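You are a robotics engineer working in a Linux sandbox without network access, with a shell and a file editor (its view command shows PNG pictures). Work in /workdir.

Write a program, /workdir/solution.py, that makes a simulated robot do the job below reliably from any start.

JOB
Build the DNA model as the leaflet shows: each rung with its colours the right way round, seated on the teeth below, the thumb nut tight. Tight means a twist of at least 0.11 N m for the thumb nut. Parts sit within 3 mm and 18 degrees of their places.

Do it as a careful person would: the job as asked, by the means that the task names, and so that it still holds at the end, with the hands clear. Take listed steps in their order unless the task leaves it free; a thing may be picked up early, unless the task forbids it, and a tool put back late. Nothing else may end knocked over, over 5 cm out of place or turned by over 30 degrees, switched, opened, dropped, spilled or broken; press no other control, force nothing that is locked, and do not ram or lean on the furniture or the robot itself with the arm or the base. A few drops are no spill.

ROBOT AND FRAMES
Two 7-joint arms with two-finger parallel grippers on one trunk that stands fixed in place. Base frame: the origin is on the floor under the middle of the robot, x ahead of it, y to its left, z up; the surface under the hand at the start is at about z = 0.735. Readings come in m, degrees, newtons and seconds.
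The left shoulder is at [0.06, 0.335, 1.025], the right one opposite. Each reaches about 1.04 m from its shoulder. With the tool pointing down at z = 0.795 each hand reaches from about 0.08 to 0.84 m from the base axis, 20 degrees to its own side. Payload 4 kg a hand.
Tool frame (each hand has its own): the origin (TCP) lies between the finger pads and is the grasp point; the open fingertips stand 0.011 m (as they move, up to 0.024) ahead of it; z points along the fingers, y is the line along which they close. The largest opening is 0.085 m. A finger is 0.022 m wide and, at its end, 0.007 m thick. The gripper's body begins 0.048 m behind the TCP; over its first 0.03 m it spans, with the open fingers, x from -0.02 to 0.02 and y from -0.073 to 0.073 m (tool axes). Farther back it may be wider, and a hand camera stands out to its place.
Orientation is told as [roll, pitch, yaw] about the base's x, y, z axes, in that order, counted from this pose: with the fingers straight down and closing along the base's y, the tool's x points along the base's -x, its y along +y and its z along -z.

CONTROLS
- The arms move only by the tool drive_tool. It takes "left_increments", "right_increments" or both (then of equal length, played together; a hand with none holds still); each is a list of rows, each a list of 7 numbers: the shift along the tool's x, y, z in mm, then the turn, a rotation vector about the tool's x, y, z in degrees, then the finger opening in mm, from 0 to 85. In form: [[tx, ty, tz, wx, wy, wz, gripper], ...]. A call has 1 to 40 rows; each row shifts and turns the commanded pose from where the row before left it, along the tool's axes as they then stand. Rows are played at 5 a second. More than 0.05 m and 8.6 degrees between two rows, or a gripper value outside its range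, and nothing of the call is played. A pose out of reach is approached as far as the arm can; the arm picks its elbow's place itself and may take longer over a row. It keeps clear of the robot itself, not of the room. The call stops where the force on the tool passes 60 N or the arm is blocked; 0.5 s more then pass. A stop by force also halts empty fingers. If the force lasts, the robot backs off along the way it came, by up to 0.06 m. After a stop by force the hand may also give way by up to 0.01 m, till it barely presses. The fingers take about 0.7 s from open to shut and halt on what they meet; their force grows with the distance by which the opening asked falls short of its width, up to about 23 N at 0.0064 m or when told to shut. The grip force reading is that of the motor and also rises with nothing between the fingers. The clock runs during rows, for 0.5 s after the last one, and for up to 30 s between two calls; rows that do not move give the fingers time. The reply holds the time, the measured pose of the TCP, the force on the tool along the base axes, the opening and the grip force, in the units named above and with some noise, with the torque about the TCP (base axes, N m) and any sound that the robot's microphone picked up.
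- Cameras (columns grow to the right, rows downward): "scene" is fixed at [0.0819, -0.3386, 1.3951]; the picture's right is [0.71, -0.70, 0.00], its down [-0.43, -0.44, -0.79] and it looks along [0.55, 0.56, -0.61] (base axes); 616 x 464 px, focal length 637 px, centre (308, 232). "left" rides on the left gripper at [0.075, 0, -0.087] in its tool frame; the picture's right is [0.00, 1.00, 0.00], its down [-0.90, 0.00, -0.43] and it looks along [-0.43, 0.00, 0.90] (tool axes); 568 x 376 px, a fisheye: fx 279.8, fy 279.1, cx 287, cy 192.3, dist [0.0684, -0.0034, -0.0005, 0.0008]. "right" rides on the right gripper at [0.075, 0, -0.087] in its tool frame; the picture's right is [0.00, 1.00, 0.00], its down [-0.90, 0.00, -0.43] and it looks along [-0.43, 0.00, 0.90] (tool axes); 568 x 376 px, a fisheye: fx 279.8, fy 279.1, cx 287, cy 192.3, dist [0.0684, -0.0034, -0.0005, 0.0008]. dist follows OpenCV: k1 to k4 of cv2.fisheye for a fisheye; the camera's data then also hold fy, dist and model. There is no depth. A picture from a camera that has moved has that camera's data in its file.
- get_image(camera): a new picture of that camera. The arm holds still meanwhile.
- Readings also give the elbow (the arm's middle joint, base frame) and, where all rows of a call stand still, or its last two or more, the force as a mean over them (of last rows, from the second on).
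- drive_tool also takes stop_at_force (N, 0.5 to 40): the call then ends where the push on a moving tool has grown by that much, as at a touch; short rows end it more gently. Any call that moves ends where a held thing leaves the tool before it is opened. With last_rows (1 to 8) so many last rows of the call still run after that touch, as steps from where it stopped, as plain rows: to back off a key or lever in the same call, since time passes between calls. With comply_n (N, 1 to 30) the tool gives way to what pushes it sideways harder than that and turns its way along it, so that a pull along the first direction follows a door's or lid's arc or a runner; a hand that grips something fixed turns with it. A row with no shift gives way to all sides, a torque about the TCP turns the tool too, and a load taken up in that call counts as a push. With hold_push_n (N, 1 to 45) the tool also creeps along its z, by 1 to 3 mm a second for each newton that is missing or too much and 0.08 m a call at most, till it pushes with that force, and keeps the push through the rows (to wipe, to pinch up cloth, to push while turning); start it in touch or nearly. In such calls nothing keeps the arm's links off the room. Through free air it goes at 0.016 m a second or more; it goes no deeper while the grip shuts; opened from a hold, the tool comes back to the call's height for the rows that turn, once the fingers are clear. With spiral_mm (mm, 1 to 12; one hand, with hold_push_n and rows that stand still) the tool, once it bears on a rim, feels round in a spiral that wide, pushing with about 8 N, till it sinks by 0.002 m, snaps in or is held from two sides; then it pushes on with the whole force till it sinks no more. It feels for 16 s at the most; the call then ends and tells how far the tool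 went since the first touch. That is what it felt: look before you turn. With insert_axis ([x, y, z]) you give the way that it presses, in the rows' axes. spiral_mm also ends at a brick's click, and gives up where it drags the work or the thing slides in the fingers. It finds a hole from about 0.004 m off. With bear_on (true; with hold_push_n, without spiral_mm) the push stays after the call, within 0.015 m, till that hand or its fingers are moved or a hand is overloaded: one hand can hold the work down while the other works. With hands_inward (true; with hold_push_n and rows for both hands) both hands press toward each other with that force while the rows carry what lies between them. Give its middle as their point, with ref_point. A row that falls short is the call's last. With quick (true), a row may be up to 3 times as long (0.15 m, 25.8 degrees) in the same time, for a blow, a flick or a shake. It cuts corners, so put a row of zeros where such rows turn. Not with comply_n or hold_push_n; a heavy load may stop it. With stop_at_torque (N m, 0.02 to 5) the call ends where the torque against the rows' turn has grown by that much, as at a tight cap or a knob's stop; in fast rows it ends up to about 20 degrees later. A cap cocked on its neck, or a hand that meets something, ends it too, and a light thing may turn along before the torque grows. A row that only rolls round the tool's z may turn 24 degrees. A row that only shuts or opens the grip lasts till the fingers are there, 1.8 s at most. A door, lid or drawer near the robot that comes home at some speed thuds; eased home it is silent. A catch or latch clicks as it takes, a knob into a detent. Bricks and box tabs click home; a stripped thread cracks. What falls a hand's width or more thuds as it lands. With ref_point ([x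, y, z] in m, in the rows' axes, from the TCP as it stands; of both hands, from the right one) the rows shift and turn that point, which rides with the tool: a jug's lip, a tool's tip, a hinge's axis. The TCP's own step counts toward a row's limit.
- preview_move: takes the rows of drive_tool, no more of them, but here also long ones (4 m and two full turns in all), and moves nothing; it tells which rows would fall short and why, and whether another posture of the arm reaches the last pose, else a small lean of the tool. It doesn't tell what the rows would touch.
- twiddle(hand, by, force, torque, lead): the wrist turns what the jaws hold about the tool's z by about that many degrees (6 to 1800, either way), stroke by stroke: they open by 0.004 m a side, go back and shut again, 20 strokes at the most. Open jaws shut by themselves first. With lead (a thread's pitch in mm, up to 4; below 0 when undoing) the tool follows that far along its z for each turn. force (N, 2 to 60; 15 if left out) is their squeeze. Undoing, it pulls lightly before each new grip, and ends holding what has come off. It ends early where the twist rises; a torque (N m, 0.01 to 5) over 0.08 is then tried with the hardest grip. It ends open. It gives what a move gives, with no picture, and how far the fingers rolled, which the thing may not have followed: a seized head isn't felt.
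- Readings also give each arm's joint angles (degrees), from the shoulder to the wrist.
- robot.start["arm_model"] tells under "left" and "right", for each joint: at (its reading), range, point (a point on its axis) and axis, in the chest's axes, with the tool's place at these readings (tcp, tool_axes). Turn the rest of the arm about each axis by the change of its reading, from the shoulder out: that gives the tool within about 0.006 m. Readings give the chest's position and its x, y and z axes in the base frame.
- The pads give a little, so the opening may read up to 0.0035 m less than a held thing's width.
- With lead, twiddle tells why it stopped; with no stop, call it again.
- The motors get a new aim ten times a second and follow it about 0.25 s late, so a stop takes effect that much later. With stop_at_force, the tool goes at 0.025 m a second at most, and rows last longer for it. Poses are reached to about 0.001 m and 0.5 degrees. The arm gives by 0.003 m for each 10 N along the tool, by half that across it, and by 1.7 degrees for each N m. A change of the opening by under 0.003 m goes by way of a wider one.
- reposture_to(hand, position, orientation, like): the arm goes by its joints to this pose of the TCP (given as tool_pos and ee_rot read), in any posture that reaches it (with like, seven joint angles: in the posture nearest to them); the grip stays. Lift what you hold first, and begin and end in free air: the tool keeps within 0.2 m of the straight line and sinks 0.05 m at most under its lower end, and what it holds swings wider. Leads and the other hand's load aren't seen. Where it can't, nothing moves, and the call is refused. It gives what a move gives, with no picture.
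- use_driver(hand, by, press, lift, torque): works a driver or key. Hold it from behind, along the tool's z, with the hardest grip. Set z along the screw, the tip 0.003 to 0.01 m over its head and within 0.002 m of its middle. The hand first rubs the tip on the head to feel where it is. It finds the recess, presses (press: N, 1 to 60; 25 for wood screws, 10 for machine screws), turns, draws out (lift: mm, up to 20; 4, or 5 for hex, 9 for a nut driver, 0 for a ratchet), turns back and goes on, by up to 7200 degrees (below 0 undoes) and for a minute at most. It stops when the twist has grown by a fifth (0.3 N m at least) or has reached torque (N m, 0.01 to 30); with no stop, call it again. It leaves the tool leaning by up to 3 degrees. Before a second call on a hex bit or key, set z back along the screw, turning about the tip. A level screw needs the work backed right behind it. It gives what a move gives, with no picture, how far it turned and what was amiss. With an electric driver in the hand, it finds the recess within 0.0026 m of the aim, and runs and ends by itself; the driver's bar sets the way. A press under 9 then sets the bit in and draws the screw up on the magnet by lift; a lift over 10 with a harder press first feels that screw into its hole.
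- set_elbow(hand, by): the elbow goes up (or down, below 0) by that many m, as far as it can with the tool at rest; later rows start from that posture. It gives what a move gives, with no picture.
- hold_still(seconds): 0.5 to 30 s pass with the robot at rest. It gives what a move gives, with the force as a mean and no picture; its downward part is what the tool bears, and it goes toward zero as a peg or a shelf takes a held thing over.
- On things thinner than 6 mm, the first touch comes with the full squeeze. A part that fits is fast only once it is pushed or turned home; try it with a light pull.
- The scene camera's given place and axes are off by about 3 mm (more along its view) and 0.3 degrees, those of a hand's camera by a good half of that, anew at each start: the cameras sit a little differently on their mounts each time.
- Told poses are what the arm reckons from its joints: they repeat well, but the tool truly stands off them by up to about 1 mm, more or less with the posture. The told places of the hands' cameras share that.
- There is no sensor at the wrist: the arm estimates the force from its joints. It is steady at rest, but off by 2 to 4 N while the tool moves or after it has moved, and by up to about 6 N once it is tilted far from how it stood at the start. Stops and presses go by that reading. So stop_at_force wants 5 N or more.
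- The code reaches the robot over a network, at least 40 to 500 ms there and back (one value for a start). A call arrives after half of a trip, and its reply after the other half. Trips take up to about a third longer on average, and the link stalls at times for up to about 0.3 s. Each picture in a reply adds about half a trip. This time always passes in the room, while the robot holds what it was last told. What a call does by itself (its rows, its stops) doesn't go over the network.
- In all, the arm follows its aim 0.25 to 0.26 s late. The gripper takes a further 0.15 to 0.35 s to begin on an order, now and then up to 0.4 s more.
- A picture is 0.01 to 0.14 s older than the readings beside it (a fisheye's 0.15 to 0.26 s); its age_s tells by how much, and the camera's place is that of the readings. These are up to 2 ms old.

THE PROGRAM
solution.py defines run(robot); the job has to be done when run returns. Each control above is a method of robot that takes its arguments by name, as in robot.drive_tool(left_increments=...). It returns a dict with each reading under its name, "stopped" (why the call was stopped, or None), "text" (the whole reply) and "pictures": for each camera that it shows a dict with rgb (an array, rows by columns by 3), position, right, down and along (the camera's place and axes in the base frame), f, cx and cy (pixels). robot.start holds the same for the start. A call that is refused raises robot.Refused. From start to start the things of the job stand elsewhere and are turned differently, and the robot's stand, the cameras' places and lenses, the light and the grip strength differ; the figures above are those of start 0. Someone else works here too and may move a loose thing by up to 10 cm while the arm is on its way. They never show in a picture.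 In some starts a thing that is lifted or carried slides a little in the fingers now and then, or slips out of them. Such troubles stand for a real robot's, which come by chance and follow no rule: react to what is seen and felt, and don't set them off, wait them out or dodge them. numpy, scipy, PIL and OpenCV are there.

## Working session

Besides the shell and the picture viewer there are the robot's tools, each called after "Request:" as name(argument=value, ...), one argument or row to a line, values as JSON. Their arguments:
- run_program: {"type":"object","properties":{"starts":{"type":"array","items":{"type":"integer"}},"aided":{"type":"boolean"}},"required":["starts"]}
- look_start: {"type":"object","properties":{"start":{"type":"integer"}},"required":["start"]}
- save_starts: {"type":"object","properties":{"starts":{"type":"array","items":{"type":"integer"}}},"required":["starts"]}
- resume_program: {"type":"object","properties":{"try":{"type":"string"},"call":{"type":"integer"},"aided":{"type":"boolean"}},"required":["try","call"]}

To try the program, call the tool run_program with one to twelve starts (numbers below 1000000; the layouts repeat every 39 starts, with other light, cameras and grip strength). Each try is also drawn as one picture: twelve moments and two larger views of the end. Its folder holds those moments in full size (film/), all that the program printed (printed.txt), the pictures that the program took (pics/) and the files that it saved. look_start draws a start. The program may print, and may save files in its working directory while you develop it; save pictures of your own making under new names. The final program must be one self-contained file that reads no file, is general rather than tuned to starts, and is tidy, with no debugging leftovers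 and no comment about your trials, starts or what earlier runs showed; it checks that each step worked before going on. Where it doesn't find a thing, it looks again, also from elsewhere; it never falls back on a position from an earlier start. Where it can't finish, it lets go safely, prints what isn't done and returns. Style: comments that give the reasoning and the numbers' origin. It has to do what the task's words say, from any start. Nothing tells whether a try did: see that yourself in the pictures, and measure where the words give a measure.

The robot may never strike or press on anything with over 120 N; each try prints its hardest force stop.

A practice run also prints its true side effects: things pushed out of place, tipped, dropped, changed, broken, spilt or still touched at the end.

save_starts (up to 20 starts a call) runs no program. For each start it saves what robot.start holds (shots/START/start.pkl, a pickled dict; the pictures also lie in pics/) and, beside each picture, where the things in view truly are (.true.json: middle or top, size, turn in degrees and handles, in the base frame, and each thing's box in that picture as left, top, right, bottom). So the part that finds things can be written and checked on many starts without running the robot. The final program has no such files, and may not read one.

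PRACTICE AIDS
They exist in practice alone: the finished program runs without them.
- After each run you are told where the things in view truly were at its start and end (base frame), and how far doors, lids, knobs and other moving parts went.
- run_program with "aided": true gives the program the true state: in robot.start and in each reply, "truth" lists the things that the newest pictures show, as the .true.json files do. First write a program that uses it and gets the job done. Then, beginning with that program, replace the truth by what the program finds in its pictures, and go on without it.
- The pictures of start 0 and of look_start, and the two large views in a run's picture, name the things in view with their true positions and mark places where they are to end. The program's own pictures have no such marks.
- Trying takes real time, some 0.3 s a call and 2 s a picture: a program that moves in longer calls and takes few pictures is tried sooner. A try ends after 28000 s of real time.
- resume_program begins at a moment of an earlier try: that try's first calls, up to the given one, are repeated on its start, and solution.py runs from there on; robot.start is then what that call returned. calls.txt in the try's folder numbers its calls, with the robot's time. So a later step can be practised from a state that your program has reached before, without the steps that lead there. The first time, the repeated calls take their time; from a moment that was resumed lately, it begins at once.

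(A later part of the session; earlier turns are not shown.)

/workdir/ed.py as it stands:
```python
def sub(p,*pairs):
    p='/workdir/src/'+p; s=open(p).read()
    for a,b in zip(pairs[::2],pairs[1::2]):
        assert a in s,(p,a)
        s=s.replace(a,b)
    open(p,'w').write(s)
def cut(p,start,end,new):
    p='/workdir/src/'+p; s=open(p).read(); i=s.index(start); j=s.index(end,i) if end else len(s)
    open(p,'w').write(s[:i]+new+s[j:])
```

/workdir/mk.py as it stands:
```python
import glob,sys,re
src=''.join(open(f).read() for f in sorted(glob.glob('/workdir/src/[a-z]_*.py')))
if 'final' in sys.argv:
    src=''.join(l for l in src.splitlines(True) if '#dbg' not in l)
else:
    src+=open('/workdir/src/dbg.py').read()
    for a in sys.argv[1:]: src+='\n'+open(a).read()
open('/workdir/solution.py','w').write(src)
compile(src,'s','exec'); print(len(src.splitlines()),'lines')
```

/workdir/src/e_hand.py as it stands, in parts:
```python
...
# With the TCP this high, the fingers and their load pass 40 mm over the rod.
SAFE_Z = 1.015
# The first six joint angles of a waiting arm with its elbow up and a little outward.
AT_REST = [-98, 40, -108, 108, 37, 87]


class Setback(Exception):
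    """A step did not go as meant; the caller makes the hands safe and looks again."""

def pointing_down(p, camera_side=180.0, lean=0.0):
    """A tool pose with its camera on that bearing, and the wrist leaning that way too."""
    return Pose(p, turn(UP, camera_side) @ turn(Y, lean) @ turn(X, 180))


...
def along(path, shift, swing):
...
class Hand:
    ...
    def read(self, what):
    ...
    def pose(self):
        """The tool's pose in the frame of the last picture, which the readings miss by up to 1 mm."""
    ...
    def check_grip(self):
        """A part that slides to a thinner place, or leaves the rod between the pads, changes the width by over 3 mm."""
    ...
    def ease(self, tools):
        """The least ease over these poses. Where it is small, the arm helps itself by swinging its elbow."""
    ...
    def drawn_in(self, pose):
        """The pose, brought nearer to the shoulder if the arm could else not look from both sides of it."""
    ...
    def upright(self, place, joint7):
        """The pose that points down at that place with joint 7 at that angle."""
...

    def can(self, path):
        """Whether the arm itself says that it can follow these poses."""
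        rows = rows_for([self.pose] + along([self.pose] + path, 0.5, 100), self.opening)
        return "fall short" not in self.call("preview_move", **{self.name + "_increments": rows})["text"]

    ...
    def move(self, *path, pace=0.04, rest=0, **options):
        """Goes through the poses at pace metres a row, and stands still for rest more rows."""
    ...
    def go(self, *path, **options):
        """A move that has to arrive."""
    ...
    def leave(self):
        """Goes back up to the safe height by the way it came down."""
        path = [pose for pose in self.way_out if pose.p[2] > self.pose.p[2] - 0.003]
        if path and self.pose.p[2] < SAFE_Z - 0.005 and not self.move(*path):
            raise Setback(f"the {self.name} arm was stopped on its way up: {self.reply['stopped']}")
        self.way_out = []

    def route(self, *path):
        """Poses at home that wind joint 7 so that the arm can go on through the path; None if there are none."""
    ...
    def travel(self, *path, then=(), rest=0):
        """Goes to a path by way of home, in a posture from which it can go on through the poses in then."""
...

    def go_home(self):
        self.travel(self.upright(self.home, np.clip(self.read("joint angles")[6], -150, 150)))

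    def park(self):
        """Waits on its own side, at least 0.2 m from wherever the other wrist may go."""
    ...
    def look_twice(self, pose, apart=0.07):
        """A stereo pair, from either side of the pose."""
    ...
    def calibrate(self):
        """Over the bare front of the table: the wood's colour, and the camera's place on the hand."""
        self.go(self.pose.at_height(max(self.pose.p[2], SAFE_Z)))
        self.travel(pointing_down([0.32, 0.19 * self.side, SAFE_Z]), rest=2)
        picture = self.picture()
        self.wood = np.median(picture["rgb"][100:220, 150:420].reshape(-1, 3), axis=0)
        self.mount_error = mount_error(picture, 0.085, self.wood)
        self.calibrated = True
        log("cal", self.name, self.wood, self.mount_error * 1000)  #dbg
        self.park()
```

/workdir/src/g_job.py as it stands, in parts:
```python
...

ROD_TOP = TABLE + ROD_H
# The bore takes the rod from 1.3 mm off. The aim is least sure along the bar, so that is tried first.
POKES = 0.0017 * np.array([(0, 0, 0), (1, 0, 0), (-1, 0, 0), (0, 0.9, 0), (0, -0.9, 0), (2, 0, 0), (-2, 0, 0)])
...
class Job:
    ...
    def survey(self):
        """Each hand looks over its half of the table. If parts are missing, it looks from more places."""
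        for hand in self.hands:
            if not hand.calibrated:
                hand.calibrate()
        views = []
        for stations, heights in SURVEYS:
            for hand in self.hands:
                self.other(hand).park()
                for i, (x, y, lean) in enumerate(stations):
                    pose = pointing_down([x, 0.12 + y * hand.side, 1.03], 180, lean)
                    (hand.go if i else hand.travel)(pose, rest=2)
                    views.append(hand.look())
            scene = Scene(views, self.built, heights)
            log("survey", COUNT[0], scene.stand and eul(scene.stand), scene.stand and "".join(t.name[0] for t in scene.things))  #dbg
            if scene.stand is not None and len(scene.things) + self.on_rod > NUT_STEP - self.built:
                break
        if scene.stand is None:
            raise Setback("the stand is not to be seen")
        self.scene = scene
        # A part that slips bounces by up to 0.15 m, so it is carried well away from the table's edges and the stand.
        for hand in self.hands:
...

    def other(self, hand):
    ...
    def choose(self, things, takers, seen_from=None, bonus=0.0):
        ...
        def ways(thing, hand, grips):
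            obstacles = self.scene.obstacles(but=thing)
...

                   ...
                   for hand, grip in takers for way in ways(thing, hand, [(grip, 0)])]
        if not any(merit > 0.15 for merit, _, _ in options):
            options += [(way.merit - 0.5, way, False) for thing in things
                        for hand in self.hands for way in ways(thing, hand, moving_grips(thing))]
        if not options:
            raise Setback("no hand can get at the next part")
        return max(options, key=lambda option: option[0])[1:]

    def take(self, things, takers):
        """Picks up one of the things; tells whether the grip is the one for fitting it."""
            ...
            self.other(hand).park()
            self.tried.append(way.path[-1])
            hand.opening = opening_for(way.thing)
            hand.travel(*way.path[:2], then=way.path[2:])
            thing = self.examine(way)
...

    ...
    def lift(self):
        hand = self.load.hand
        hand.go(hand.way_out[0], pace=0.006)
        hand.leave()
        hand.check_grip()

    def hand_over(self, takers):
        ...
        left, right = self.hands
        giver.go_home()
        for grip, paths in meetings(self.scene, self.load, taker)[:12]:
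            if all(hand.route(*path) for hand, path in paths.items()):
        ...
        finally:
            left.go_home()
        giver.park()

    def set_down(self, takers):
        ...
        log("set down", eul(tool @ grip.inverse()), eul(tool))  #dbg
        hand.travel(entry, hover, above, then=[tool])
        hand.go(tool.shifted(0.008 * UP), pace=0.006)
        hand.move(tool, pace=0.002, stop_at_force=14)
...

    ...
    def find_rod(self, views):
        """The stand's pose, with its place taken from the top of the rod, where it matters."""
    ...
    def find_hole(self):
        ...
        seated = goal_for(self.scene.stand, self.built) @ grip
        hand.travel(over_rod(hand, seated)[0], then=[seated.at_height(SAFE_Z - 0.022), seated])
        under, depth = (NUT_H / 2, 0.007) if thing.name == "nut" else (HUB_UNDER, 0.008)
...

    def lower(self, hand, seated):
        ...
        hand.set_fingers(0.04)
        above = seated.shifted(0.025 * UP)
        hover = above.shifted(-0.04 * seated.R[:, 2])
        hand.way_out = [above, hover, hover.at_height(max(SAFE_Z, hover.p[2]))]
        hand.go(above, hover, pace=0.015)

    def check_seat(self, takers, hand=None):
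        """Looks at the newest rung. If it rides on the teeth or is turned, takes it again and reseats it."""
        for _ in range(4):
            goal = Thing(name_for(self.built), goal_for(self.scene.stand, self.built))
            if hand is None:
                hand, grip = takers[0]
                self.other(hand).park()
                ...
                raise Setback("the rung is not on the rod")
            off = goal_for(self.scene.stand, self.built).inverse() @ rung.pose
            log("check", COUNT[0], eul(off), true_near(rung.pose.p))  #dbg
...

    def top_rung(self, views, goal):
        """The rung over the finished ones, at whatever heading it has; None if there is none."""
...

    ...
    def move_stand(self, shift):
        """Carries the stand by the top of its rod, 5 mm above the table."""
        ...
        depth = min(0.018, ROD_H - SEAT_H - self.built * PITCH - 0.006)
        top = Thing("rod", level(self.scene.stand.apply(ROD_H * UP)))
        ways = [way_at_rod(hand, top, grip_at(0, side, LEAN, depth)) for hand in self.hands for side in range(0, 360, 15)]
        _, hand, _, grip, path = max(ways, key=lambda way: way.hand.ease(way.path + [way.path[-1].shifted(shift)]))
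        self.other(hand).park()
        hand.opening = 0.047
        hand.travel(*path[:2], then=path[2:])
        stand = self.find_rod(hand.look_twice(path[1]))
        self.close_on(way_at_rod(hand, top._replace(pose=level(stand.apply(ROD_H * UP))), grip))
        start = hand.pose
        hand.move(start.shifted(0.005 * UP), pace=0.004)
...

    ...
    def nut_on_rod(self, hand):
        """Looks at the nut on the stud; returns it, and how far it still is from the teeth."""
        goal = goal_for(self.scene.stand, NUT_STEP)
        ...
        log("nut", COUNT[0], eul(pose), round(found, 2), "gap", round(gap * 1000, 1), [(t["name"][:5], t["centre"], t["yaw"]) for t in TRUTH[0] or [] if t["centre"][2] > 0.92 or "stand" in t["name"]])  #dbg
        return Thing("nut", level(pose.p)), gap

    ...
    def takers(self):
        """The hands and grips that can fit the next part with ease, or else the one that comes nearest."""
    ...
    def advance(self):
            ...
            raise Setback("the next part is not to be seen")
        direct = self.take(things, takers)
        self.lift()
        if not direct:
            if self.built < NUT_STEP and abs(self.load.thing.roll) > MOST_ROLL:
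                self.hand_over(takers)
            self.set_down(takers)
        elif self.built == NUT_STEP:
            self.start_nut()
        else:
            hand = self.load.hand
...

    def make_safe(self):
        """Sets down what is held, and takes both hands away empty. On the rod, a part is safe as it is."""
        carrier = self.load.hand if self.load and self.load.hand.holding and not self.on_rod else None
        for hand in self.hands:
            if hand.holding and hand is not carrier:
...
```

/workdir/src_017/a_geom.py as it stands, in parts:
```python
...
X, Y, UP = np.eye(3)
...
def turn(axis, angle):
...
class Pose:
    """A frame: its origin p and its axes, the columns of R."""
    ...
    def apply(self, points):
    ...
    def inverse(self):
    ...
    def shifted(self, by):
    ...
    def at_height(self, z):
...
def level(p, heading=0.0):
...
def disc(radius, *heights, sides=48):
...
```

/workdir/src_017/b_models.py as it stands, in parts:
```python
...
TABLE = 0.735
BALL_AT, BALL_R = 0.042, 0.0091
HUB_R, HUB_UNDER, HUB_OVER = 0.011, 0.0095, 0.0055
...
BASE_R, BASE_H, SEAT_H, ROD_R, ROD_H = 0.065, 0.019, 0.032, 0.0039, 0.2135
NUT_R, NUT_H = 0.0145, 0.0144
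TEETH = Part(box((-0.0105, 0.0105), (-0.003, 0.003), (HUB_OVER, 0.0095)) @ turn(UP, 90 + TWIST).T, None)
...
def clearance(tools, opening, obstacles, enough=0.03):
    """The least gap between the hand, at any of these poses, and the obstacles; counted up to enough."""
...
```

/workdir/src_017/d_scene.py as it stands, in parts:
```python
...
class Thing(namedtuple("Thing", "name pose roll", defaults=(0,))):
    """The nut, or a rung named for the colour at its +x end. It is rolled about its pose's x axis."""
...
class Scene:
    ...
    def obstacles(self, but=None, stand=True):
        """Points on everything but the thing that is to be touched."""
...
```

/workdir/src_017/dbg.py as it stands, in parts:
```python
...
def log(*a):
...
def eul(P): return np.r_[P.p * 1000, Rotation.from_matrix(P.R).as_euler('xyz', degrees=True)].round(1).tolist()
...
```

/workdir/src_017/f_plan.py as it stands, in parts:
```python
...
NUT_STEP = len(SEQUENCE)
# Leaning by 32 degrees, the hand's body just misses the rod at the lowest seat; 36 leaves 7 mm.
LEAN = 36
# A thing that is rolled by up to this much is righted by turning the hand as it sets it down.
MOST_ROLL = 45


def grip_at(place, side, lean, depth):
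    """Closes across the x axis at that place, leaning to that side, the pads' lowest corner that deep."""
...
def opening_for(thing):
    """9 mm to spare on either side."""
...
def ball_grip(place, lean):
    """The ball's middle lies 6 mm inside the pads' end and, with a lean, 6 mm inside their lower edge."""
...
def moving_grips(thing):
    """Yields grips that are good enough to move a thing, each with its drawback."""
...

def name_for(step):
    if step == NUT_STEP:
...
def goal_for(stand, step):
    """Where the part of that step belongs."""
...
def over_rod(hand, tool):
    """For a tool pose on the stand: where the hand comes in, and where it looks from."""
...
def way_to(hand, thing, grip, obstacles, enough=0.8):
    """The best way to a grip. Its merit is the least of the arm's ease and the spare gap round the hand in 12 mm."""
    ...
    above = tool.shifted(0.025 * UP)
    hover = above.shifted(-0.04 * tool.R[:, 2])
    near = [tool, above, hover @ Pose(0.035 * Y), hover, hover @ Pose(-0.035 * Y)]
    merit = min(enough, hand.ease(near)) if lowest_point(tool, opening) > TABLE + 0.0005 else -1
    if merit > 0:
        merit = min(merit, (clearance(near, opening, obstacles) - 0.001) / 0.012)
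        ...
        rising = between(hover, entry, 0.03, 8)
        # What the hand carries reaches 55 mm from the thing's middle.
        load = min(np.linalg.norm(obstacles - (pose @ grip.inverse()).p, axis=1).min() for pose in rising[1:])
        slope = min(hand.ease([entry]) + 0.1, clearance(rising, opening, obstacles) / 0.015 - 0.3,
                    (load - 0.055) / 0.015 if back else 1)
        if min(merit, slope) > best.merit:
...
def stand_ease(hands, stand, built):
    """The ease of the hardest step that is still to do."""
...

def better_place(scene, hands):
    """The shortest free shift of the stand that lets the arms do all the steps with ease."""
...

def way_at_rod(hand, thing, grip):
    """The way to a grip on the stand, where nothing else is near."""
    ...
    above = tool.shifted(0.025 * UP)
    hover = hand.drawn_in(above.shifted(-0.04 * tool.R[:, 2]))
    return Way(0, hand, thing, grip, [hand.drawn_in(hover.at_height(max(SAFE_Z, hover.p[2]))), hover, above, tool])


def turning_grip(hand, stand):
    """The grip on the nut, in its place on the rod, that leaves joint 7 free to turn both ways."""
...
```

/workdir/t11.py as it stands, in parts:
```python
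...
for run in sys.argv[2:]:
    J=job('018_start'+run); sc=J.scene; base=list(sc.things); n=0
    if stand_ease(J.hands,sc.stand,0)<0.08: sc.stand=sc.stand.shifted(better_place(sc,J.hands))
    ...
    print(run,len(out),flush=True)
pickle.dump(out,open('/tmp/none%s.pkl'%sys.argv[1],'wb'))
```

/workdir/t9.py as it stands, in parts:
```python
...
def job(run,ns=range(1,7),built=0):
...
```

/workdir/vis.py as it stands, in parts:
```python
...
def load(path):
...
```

```bash
cd /workdir && cat > t12.py <<'E'
from t9 import *
import dev
C=pickle.load(open('/tmp/none%s.pkl'%sys.argv[1],'rb')); Js={}
def tight(thing):
    if thing.name=='nut':
        for side,lean,depth in product(range(15,360,30),(0,18,36,50),(0.0037,-0.002)): yield ('n',0,lean,depth),grip_at(0,side,lean,depth)
        return
    for side,skew,lean in product((0,180),(0,-30,30),(0,18,36,50)):
        for d in (0.005,-0.001): yield ('h',skew,lean,d),grip_at(0,side+skew,lean,d)
        for end in (1,-1):
            for r in (0,-20,20): yield ('b',skew,lean,r),level(end*BALL_AT*X,side+skew)@Pose(R=turn(X,r))@ball_grip(0,lean).shifted(0.002*UP)
for run,near,built,st,things in C:
    if run not in Js: Js[run]=job('018_start'+run)
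    J=Js[run]; sc=J.scene; sc.built=J.built=built; sc.stand=level(np.array(st[:3])/1000,st[5]); sc.things=[Thing(n,Pose(p,R),r) for n,p,R,r in things]; th=sc.things[0]; ob=sc.obstacles(but=th)
    res=[]
    for op in (0.04,0.031):
        dev.opening_for=lambda t:op+0.007*(t.name=='nut')
        a=max(way_to(h,th,g,ob).merit for h in J.hands for g,d in moving_grips(th))
        b=sorted([(round(way_to(h,th,g,ob).merit,2),k) for h in J.hands for k,g in tight(th)],reverse=True)[0]
        res+=[round(a,2),b]
    print(run,'near' if near else 'far ',built,th.name[0],eul(th.pose)[:3],th.roll,str(res[1:]).replace('np.float64',''),flush=True)
E
(python t12.py 1 > /tmp/a.txt 2>&1 &  python t12.py 2 > /tmp/b.txt 2>&1; wait); cat /tmp/a.txt /tmp/b.txt
```

```text
20 near 11 n [740.7, 33.9, 742.0] 0 [(-inf, ('n', 0, 50, 0.0037)), -inf, (-inf, ('n', 0, 50, 0.0037))]
20 near 10 y [558.9, 135.1, 744.0] 0 [((0.33), ('h', 30, 50, -0.001)), (0.27), ((0.46), ('b', 30, 50, 0))]
20 near 10 r [750.1, 117.5, 744.0] 180 [((0.17), ('h', -30, 50, -0.001)), -inf, ((0.17), ('h', -30, 50, -0.001))]
20 near 10 y [786.4, 93.1, 745.5] 90 [((0.39), ('h', 30, 36, -0.001)), -inf, ((0.42), ('h', 30, 36, 0.005))]
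33 far  9 r [805.8, -120.7, 744.0] 0 [((0.28), ('h', 30, 50, -0.001)), -inf, ((0.25), ('h', 30, 50, -0.001))]
33 far  3 y [690.5, 233.5, 752.0] 0 [((0.23), ('b', -30, 18, 0)), -inf, ((0.26), ('b', -30, 18, 0))]
33 far  11 n [804.0, -407.7, 742.0] 0 [((0.07), ('n', 0, 18, -0.002)), -inf, (-inf, ('n', 0, 50, 0.0037))]
33 far  11 n [814.0, -419.1, 742.0] 0 [((0.13), ('n', 0, 18, -0.002)), -inf, (-inf, ('n', 0, 50, 0.0037))]
33 near 10 y [626.7, 63.3, 745.5] 90 [((0.06), ('b', -30, 36, 0)), (0.01), ((0.06), ('b', -30, 36, 0))]
33 near 10 r [625.9, 150.9, 744.0] 0 [((0.28), ('h', -30, 50, -0.001)), (0.1), (0.3, ('h', -30, 50, -0.001))]
33 near 11 n [612.2, -20.4, 742.0] 0 [((0.28), ('n', 0, 18, -0.002)), (-0.04), ((0.28), ('n', 0, 18, -0.002))]
36 far  1 y [650.3, 250.4, 752.0] 0 [((0.09), ('b', 30, 18, 0)), -inf, ((0.09), ('b', 30, 18, 0))]
36 far  0 y [751.9, 218.0, 744.0] 0 [((0.56), ('b', 30, 36, 0)), -inf, ((0.56), ('b', 30, 36, 0))]
36 far  1 y [655.5, 311.2, 752.0] 0 [((0.31), ('h', -30, 18, -0.001)), -inf, ((0.41), ('h', -30, 0, -0.001))]
36 near 11 n [729.7, 36.8, 742.0] 0 [(-inf, ('n', 0, 50, 0.0037)), -inf, (-inf, ('n', 0, 50, 0.0037))]
36 near 11 n [711.9, -10.2, 742.0] 0 [((0.33), ('n', 0, 36, -0.002)), -inf, ((0.25), ('n', 0, 36, -0.002))]
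36 near 10 y [808.3, 69.8, 744.0] 180 [(-inf, ('h', 30, 50, 0.005)), -inf, (-inf, ('h', 30, 50, 0.005))]
36 near 11 n [729.1, 19.5, 742.0] 0 [((0.13), ('n', 0, 50, -0.002)), (0.03), ((0.18), ('n', 0, 36, -0.002))]
36 near 11 n [752.5, 76.0, 742.0] 0 [(-inf, ('n', 0, 50, 0.0037)), -inf, (-inf, ('n', 0, 50, 0.0037))]
36 near 11 n [735.6, 40.8, 742.0] 0 [(-inf, ('n', 0, 50, 0.0037)), -inf, (-inf, ('n', 0, 50, 0.0037))]
36 near 10 r [747.0, -5.7, 744.0] 0 [(-inf, ('h', 30, 50, 0.005)), -inf, (-inf, ('h', 30, 50, 0.005))]
21 far  5 r [445.8, 61.4, 744.0] 0 [((0.29), ('h', 0, 36, -0.001)), -inf, ((0.24), ('h', 30, 36, -0.001))]
21 far  5 r [510.8, 604.8, 744.0] 0 [((0.28), ('h', -30, 50, -0.001)), -inf, ((0.25), ('h', -30, 50, -0.001))]
2 near 11 n [659.6, 164.0, 742.0] 0 [((0.05), ('n', 0, 18, -0.002)), -inf, ((0.12), ('n', 0, 50, -0.002))]
22 far  0 r [722.0, -118.1, 744.0] 0 [((0.29), ('h', 0, 36, -0.001)), -inf, ((0.25), ('h', 0, 36, -0.001))]
26 far  3 y [734.9, 259.6, 744.0] 0 [(-inf, ('h', 30, 50, 0.005)), -inf, (-inf, ('h', 30, 50, 0.005))]
26 far  2 y [433.8, 289.7, 744.0] 0 [((0.42), ('b', -30, 50, 0)), -inf, ((0.4), ('b', -30, 18, 0))]
26 far  8 y [697.5, 298.0, 744.0] 0 [((0.28), ('h', 30, 36, -0.001)), -inf, ((0.24), ('h', 0, 36, -0.001))]
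26 near 10 y [599.6, 45.0, 745.5] 90 [((0.37), ('h', 30, 36, -0.001)), -inf, ((0.35), ('h', 30, 36, -0.001))]
17 far  2 r [550.1, 309.9, 752.0] 0 [((0.05), ('h', 30, 36, -0.001)), -inf, ((0.08), ('h', 30, 36, -0.001))]
17 far  1 y [637.9, 360.7, 752.0] 0 [((0.39), ('b', -30, 0, 0)), -inf, ((0.33), ('b', -30, 0, 0))]
17 near 11 n [779.8, 77.3, 742.0] 0 [(-inf, ('n', 0, 50, 0.0037)), -inf, (-inf, ('n', 0, 50, 0.0037))]
17 near 10 r [687.0, 175.1, 744.0] 0 [(-inf, ('h', 30, 50, 0.005)), -inf, (-inf, ('h', 30, 50, 0.005))]
17 near 10 r [790.9, 149.0, 745.5] 90 [(-inf, ('h', 30, 50, 0.005)), -inf, (-inf, ('h', 30, 50, 0.005))]
17 near 10 r [694.6, -14.7, 744.0] 180 [((0.19), ('h', 30, 50, -0.001)), -inf, ((0.43), ('h', 30, 36, -0.001))]
17 near 11 n [739.2, 161.0, 742.0] 0 [((0.03), ('n', 0, 36, 0.0037)), -inf, ((0.04), ('n', 0, 50, -0.002))]
17 near 10 y [716.7, 18.7, 745.5] 90 [(-inf, ('h', 30, 50, 0.005)), -inf, (-inf, ('h', 30, 50, 0.005))]
14 far  3 r [553.6, -150.9, 752.0] 0 [((0.31), ('b', 30, 18, 0)), -inf, ((0.26), ('b', 30, 18, 0))]
14 far  9 y [434.6, 322.6, 744.0] 180 [((0.3), ('h', 30, 50, -0.001)), -inf, ((0.27), ('h', 30, 50, -0.001))]
19 far  7 r [438.4, 399.4, 744.0] 0 [((0.3), ('h', 0, 50, -0.001)), -inf, ((0.26), ('h', 0, 50, -0.001))]
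19 far  11 n [706.1, -70.8, 742.0] 0 [((0.72), ('n', 0, 36, -0.002)), (0.06), ((0.73), ('n', 0, 36, -0.002))]
19 far  5 y [716.5, 367.1, 744.0] 180 [((0.06), ('h', 30, 50, -0.001)), -inf, ((0.2), ('h', 30, 50, -0.001))]
19 far  3 r [436.1, 404.1, 744.0] 0 [((0.3), ('h', 0, 50, -0.001)), -inf, ((0.26), ('h', 30, 50, -0.001))]
19 far  1 y [509.8, 345.4, 752.0] 0 [((0.32), ('b', 30, 18, 0)), -inf, ((0.2), ('b', 30, 18, 0))]
28 far  0 y [761.0, 336.3, 744.0] 0 [((0.29), ('h', 30, 50, -0.001)), -inf, ((0.25), ('h', 30, 50, -0.001))]
4 far  0 y [699.8, 326.8, 744.0] 0 [((0.28), ('h', -30, 50, -0.001)), -inf, ((0.25), ('h', -30, 50, -0.001))]
```

```bash
cd /workdir && cp -r src src_018
python - <<'E'
from ed import *
sub('b_models.py','NUT_R, NUT_H =','STUD_H = 0.0205\nNUT_R, NUT_H =')
sub('e_hand.py',
'''SAFE_Z = 1.015
''','''SAFE_Z = 1.015
# With the TCP this high, a slanting rung still passes 20 mm over all that lies on the table.
LOW_Z = 0.855
''',
'''        """Goes back up to the safe height by the way it came down."""
        path = [pose for pose in self.way_out if pose.p[2] > self.pose.p[2] - 0.003]
        if path and self.pose.p[2] < SAFE_Z - 0.005 and not self.move(*path):
''','''        """Goes back up to the safe height, by the way it came down if there is one."""
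        path = [pose for pose in self.way_out if pose.p[2] > self.pose.p[2] - 0.003] or [self.pose.at_height(SAFE_Z)]
        if self.pose.p[2] < SAFE_Z - 0.005 and not self.move(*path):
''',
'''        self.go(self.pose.at_height(max(self.pose.p[2], SAFE_Z)))
''','')
sub('f_plan.py',
'''def name_for(step):''','''def tight_grips(thing):
    """Yields weaker grips for a thing beside a peg, a board's edge or the stand: shallow ones, and skew ones."""
    for lean in (0, 18, 36, 50):
        # The pads' lowest corner takes the top 4.5 mm of a hub or the nut, right at its middle.
        corner, drawback = 0.005 * lean / LEAN - 0.009 if lean else 0, 0.3 + lean / 500
        if thing.name == "nut":
            for side in (255, 270, 285) if thing.roll else range(0, 360, 15):
                yield level((0, 0, 0), side) @ grip_at(corner, 0, lean, -0.002), drawback
            continue
        # A pad that is skew by up to 20 degrees meets the hub or a ball about as soon as the bar.
        for side in (-20, 0, 20, 160, 180, 200):
            yield level((0, 0, 0), side) @ grip_at(corner, 0, lean, -0.001), drawback
            for end in (1, -1):
                yield level(end * BALL_AT * X, side) @ ball_grip(0, lean).shifted(0.002 * UP), drawback


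def name_for(step):''',
'''    hover = hand.drawn_in(above.shifted(-0.04 * tool.R[:, 2]))
    return Way''','''    hover = above.shifted(-0.04 * tool.R[:, 2])
    if hover.p[2] > ROD_TOP + 0.03:
        hover = hand.drawn_in(hover)
    return Way''',
'''# Leaning by 32''','''ROD_TOP = TABLE + ROD_H
# Leaning by 32''')
cut('f_plan.py','def better_place(','def way_at_rod(','''def free_shifts(scene, but=None):
    """Yields the shifts by which the stand can be moved without touching anything."""
    obstacles = scene.obstacles(but, stand=False)[:, :2]
    yield np.zeros(3)
    for way in disc(1, 0, sides=12):
        for far in (0.022, 0.044, 0.066, 0.088):
            if np.linalg.norm(obstacles - (scene.stand.p + far * way)[:2], axis=1).min() < BASE_R + 0.006:
                break
            yield far * way


def better_place(scene, hands):
    """The shortest free shift of the stand that lets the arms do all the steps with ease."""
    return max(free_shifts(scene), key=lambda shift: min(stand_ease(hands, scene.stand.shifted(shift), scene.built), 0.15)
               - np.linalg.norm(shift))


def place_away_from(scene, hands, thing):
    """The shortest free shift that puts the stand 0.16 m from a thing, which leaves a hand room between them."""
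    def worth(shift):
        stand = scene.stand.shifted(shift)
        return (min(np.linalg.norm(stand.p - thing.pose.p), 0.16) - 0.1 * np.linalg.norm(shift)
                + min(stand_ease(hands, stand, scene.built), 0.08))
    return max(free_shifts(scene, but=thing), key=worth)


def clear_low(scene, path, grip):
    """Whether a loaded hand passes the tall things, the stand and the leaflet, by 30 mm on this path."""
    obstacles = scene.obstacles()
    tall, poses = obstacles[obstacles[:, 2] > TABLE + 0.05], along(path, 0.03, 15)
    load = min(np.linalg.norm(tall - (pose @ grip.inverse()).p, axis=1).min() for pose in poses)
    return min(clearance(poses, 0.04, tall), load - LOAD_R) >= 0.03


''')
sub('f_plan.py',
'''        # What the hand carries reaches 55 mm from the thing's middle.
''','',
'(load - 0.055) / 0.015','(load - LOAD_R) / 0.015',
'''MOST_ROLL = 45
''','''MOST_ROLL = 45
# What a hand carries reaches this far from the thing's middle.
LOAD_R = 0.055
''')
sub('g_job.py',
'''ROD_TOP = TABLE + ROD_H
''','',
'''        if not any(merit > 0.15 for merit, _, _ in options):
            options += [(way.merit - 0.5, way, False) for thing in things
                        for hand in self.hands for way in ways(thing, hand, moving_grips(thing))]
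        if not options:
            raise Setback("no hand can get at the next part")
''','''        # Moving a thing first costs a round, so it counts 0.5 less; weak grips are for when no other is left.
        for grips, enough in ((moving_grips, 0.15), (tight_grips, -0.7)):
            if not any(merit > enough for merit, _, _ in options):
                options += [(way.merit - 0.5, way, False) for thing in things
                            for hand in self.hands for way in ways(thing, hand, grips(thing))]
        if not options:
            raise OutOfReach("no hand can get at the next part")
''',
'''        hand.go(hand.way_out[0], pace=0.006)
        hand.leave()
        hand.check_grip()
''','''        above, hover, _ = hand.way_out
        hand.go(above, pace=0.006)
        hand.go(hover)
        hand.check_grip()

    def carry(self, *path, then=()):
        """Takes the load by way of home to a path; low, so that it cannot fall far, if nothing tall is in the way."""
        hand = self.load.hand
        via = hand.route(*path, *then)
        if via:
            low = [hand.pose.at_height(max(hand.pose.p[2], LOW_Z))] + [pose.at_height(LOW_Z) for pose in via]
            # To a place on the table it stays low to the end; else it rises at home.
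            low, rest = (low + [path[0].at_height(LOW_Z)], path[1:]) if path[-1].p[2] < LOW_Z else (low, (via[-1], *path))
            if clear_low(self.scene, [hand.pose] + low, self.load.grip) and hand.can([*low, *rest, *then]):
                log("carry low")  #dbg
                hand.way_out = []
                hand.go(*low, *rest)
                hand.way_out = list(path[::-1])
                return
        log("carry high")  #dbg
        hand.travel(*path, then=then)
''',
'''        giver.go_home()
        for grip, paths''','''        self.carry(giver.home_pose())
        for grip, paths''',
'''            left.go_home()
''','''            left.travel(left.home_pose())
''',
'hand.travel(entry, hover, above, then=[tool])\n        hand.go(tool.shifted(0.008','self.carry(entry, hover, above, then=[tool])\n        hand.go(tool.shifted(0.008',
'hand.travel(over_rod(hand, seated)[0], then=','self.carry(over_rod(hand, seated)[0], then=',
'''        above = seated.shifted(0.025 * UP)
        hover = above.shifted(-0.04 * seated.R[:, 2])
        hand.way_out = [above, hover, hover.at_height(max(SAFE_Z, hover.p[2]))]
''','''        entry, hover, above, _ = path_at_rod(hand, seated)
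        hand.way_out = [above, hover, entry]
''')
sub('e_hand.py','''    def go_home(self):
        self.travel(self.upright(self.home, np.clip(self.read("joint angles")[6], -150, 150)))

''','',
'''    def can(self, path):''','''    def home_pose(self):
        return self.upright(self.home, np.clip(self.read("joint angles")[6], -150, 150))

    def can(self, path):''',
'''def pointing_down(''','''class OutOfReach(Setback):
    """A part lies where no grip fits."""


def pointing_down(''')
cut('f_plan.py','def way_at_rod(','def turning_grip(','''def path_at_rod(hand, tool):
    """The path to a tool pose on the stand, where nothing else is near."""
    above = tool.shifted(0.025 * UP)
    hover = above.shifted(-0.04 * tool.R[:, 2])
    # Drawing in is only safe once the fingers are over the rod's end.
    if hover.p[2] > ROD_TOP + 0.03:
        hover = hand.drawn_in(hover)
    return [hand.drawn_in(hover.at_height(max(SAFE_Z, hover.p[2]))), hover, above, tool]


''')
E
grep -n "way_at_rod\|close_on" src/g_job.py
```

```text
143:        self.close_on(way)
148:    def close_on(self, way):
313:                hand.travel(*way_at_rod(hand, goal, grip).path[:2])
357:        way = way_at_rod(hand, rung, grip)
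361:        self.close_on(way)
372:        ways = [way_at_rod(hand, top, grip_at(0, side, LEAN, depth)) for hand in self.hands for side in range(0, 360, 15)]
378:        self.close_on(way_at_rod(hand, top._replace(pose=level(stand.apply(ROD_H * UP))), grip))
417:        views = hand.look_twice(way_at_rod(hand, Thing("nut", goal), turning_grip(hand, self.scene.stand)).path[1])
437:        hand.travel(*way_at_rod(hand, Thing("nut", goal_for(self.scene.stand, NUT_STEP)), grip).path[:2])
441:            _, hover, above, tool = way_at_rod(hand, nut, grip).path
```

```bash
cd /workdir && python - <<'E'
from ed import *
sub('g_job.py',
'''        self.close_on(way)
        self.load = way''','''        self.close_on(hand, way.path)
        self.load = way''',
'''    def close_on(self, way):
        hand, (entry, hover, above, tool) = way.hand, way.path
''','''    def close_on(self, hand, path):
        entry, hover, above, tool = path
''',
'''        way = way_at_rod(hand, rung, grip)
        self.other(hand).park()
        hand.opening = 0.04
        hand.travel(*way.path[:2], then=way.path[2:])
        self.close_on(way)
        hand.go(*[pose.at_height(goal.pose.p[2] + 0.009) @ grip for pose in sweep], pace=0.005)
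''','''        path = path_at_rod(hand, rung.pose @ grip)
        self.approach(hand, path, 0.04)
        self.close_on(hand, path)
        height = max(goal.pose.p[2] + 0.009, rung.pose.p[2] + 0.003)
        hand.go(*[pose.at_height(height) @ grip for pose in sweep], pace=0.005)
''',
'''            self.other(hand).park()
            self.tried.append(way.path[-1])
            hand.opening = opening_for(way.thing)
            hand.travel(*way.path[:2], then=way.path[2:])
''','''            self.tried.append(way.path[-1])
            self.approach(hand, way.path, opening_for(way.thing))
''',
'''    def close_on(''','''    def approach(self, hand, path, opening):
        """Parks the other hand, and takes this one along the path as far as the pose to look from."""
        self.other(hand).park()
        hand.opening = opening
        hand.travel(*path[:2], then=path[2:])

    def close_on(''',
'''        top = Thing("rod", level(self.scene.stand.apply(ROD_H * UP)))
        ways = [way_at_rod(hand, top, grip_at(0, side, LEAN, depth)) for hand in self.hands for side in range(0, 360, 15)]
        _, hand, _, grip, path = max(ways, key=lambda way: way.hand.ease(way.path + [way.path[-1].shifted(shift)]))
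        self.other(hand).park()
        hand.opening = 0.047
        hand.travel(*path[:2], then=path[2:])
        stand = self.find_rod(hand.look_twice(path[1]))
        self.close_on(way_at_rod(hand, top._replace(pose=level(stand.apply(ROD_H * UP))), grip))
''','''        before, options = self.scene.stand, []
        for hand, side in product(self.hands, range(0, 360, 15)):
            path = path_at_rod(hand, level(before.apply(ROD_H * UP)) @ grip_at(0, side, LEAN, depth))
            options.append((hand.ease(path + [path[-1].shifted(shift)]), hand, path))
        _, hand, path = max(options, key=lambda option: option[0])
        self.approach(hand, path, 0.047)
        stand = self.find_rod(hand.look_twice(path[1]))
        self.close_on(hand, path_at_rod(hand, path[-1].shifted(stand.p - before.p)))
''',
'way_at_rod(hand, Thing("nut", goal), turning_grip(hand, self.scene.stand)).path[1]','path_at_rod(hand, goal @ turning_grip(hand, self.scene.stand))[1]',
'*way_at_rod(hand, Thing("nut", goal_for(self.scene.stand, NUT_STEP)), grip).path[:2]','*path_at_rod(hand, goal_for(self.scene.stand, NUT_STEP) @ grip)[:2]',
'way_at_rod(hand, nut, grip).path','path_at_rod(hand, nut @ grip)',
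'return Thing("nut", level(pose.p)), gap','return level(pose.p), gap',
'returns it, and how far','returns its pose, and how far',
'''        direct = self.take(things, takers)
''','''        try:
            direct = self.take(things, takers)
        except OutOfReach:
            # It may have fallen too near the stand, or behind it.
            shift = place_away_from(self.scene, self.hands, things[0])
            if not shift.any() or np.linalg.norm(self.stand_shift + shift) > 0.13:
                raise
            return self.move_stand(shift)
''',
'''        carrier = self.load.hand if self.load and self.load.hand.holding and not self.on_rod else None
''','''        carrier = None
        if self.load and self.load.hand.holding:
            carrier = None if self.on_rod else self.load.hand
        elif self.load and np.linalg.norm((self.load.hand.pose.p - self.scene.stand.p)[:2]) < 0.06:
            # Lost over the stand, it may have fallen onto the rod; the next round looks there.
            self.on_rod = True
''')
cut('g_job.py','    def check_seat(','            off = goal_for(','''    def check_seat(self, takers, hand=None):
        """Looks at the newest rung. If it rides on the teeth or is turned, takes it again and reseats it."""
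        for _ in range(4):
            goal = Thing(name_for(self.built), goal_for(self.scene.stand, self.built))
            rung = hand and self.top_rung(hand.look_twice(hand.pose), goal) or self.search_rod(*takers[0], goal)
''')
sub('g_job.py','''    def top_rung(''','''    def search_rod(self, hand, grip, goal):
        """Looks for a rung on the rod, from the top down: it may hang where the stud ends."""
        for height in (ROD_TOP - STUD_H + HUB_UNDER, goal.pose.p[2]):
            place = goal._replace(pose=goal.pose.at_height(height))
            self.approach(hand, path_at_rod(hand, place.pose @ grip)[:2], 0.04)
            rung = self.top_rung(hand.look_twice(hand.pose), place)
            if rung:
                return rung
        self.on_rod = False
        raise Setback("the rung is not on the rod")

    def top_rung(''')
E
python mk.py; sed -n 300,385p src/g_job.py
```

```text
1840 lines
                hand.move(hand.pose.shifted(0.004 * UP))
        hand.go(seated.shifted(-0.0005 * UP), pace=0.002, rest=1)
        log("seated", ((hand.pose.p - seated.p) * 1000).round(1), hand.read("force"))  #dbg
        self.load = None
        hand.set_fingers(0.04)
        entry, hover, above, _ = path_at_rod(hand, seated)
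        hand.way_out = [above, hover, entry]
        hand.go(above, hover, pace=0.015)

    def check_seat(self, takers, hand=None):
        """Looks at the newest rung. If it rides on the teeth or is turned, takes it again and reseats it."""
        for _ in range(4):
            goal = Thing(name_for(self.built), goal_for(self.scene.stand, self.built))
            rung = hand and self.top_rung(hand.look_twice(hand.pose), goal) or self.search_rod(*takers[0], goal)
            off = goal_for(self.scene.stand, self.built).inverse() @ rung.pose
            log("check", COUNT[0], eul(off), true_near(rung.pose.p))  #dbg
            # A rung that rides on the teeth stands 3.6 mm high.
            if off.p[2] < 0.0014 and abs(off.heading) < 9:
                self.built += 1
                self.on_rod = False
                return
            hand = self.reseat(rung, goal)
        raise Setback("the rung does not seat")

    def search_rod(self, hand, grip, goal):
        """Looks for a rung on the rod, from the top down: it may hang where the stud ends."""
        for height in (ROD_TOP - STUD_H + HUB_UNDER, goal.pose.p[2]):
            place = goal._replace(pose=goal.pose.at_height(height))
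            self.approach(hand, path_at_rod(hand, place.pose @ grip)[:2], 0.04)
            rung = self.top_rung(hand.look_twice(hand.pose), place)
            if rung:
                return rung
        self.on_rod = False
        raise Setback("the rung is not on the rod")

    def top_rung(self, views, goal):
        """The rung over the finished ones, at whatever heading it has; None if there is none."""
        below = placed(model_parts(self.built), self.scene.stand, colour=None)
        parts = [part._replace(layer=self.built) for part in goal.parts]
        fits = []
        for angle in (0, *range(15, 360, 15)):
            fits.append(fit(views, parts, goal.pose @ level((0, 0, 0), angle), (0.002, 0.002, 0.003, 0.5, 1, 8), below))
            if fits[0][1] > 0.7:
                break
        pose, found = max(fits, key=lambda pair: pair[1])
        log("top", round(found, 2), len(fits))  #dbg
        if found < 0.5 or pose.p[2] < goal.pose.p[2] - PITCH / 2:
            return None
        for view in views:
            view.hide(placed(parts, pose))
        self.find_rod(views)
        return goal._replace(pose=pose)

    def reseat(self, rung, goal):
        """Lifts the newest rung off the teeth, turns it towards its heading as far as a hand can, and lowers it."""
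        swing = wrap(goal.pose.heading - rung.pose.heading)
        for share in (1, 0.5, 0.25):
            end = level(goal.pose.p, rung.pose.heading + share * swing)
            sweep = [rung.pose] + between(rung.pose, end, 1, 15)
            ease, hand, grip = max(((hand.ease([pose @ grip for pose in sweep]), hand, grip)
                                    for hand in self.hands for grip in RUNG_GRIPS), key=lambda option: option[0])
            if ease > 0:
                break
        path = path_at_rod(hand, rung.pose @ grip)
        self.approach(hand, path, 0.04)
        self.close_on(hand, path)
        height = max(goal.pose.p[2] + 0.009, rung.pose.p[2] + 0.003)
        hand.go(*[pose.at_height(height) @ grip for pose in sweep], pace=0.005)
        self.lower(hand, end @ grip)
        return hand

    def move_stand(self, shift):
        """Carries the stand by the top of its rod, 5 mm above the table."""
        log("move stand", eul(self.scene.stand), shift)  #dbg
        # The pads reach 18 mm down the rod, but stay 2 mm above the teeth of the newest rung.
        depth = min(0.018, ROD_H - SEAT_H - self.built * PITCH - 0.006)
        before, options = self.scene.stand, []
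        for hand, side in product(self.hands, range(0, 360, 15)):
            path = path_at_rod(hand, level(before.apply(ROD_H * UP)) @ grip_at(0, side, LEAN, depth))
            options.append((hand.ease(path + [path[-1].shifted(shift)]), hand, path))
        _, hand, path = max(options, key=lambda option: option[0])
        self.approach(hand, path, 0.047)
        stand = self.find_rod(hand.look_twice(path[1]))
        self.close_on(hand, path_at_rod(hand, path[-1].shifted(stand.p - before.p)))
        start = hand.pose
        hand.move(start.shifted(0.005 * UP), pace=0.004)
```

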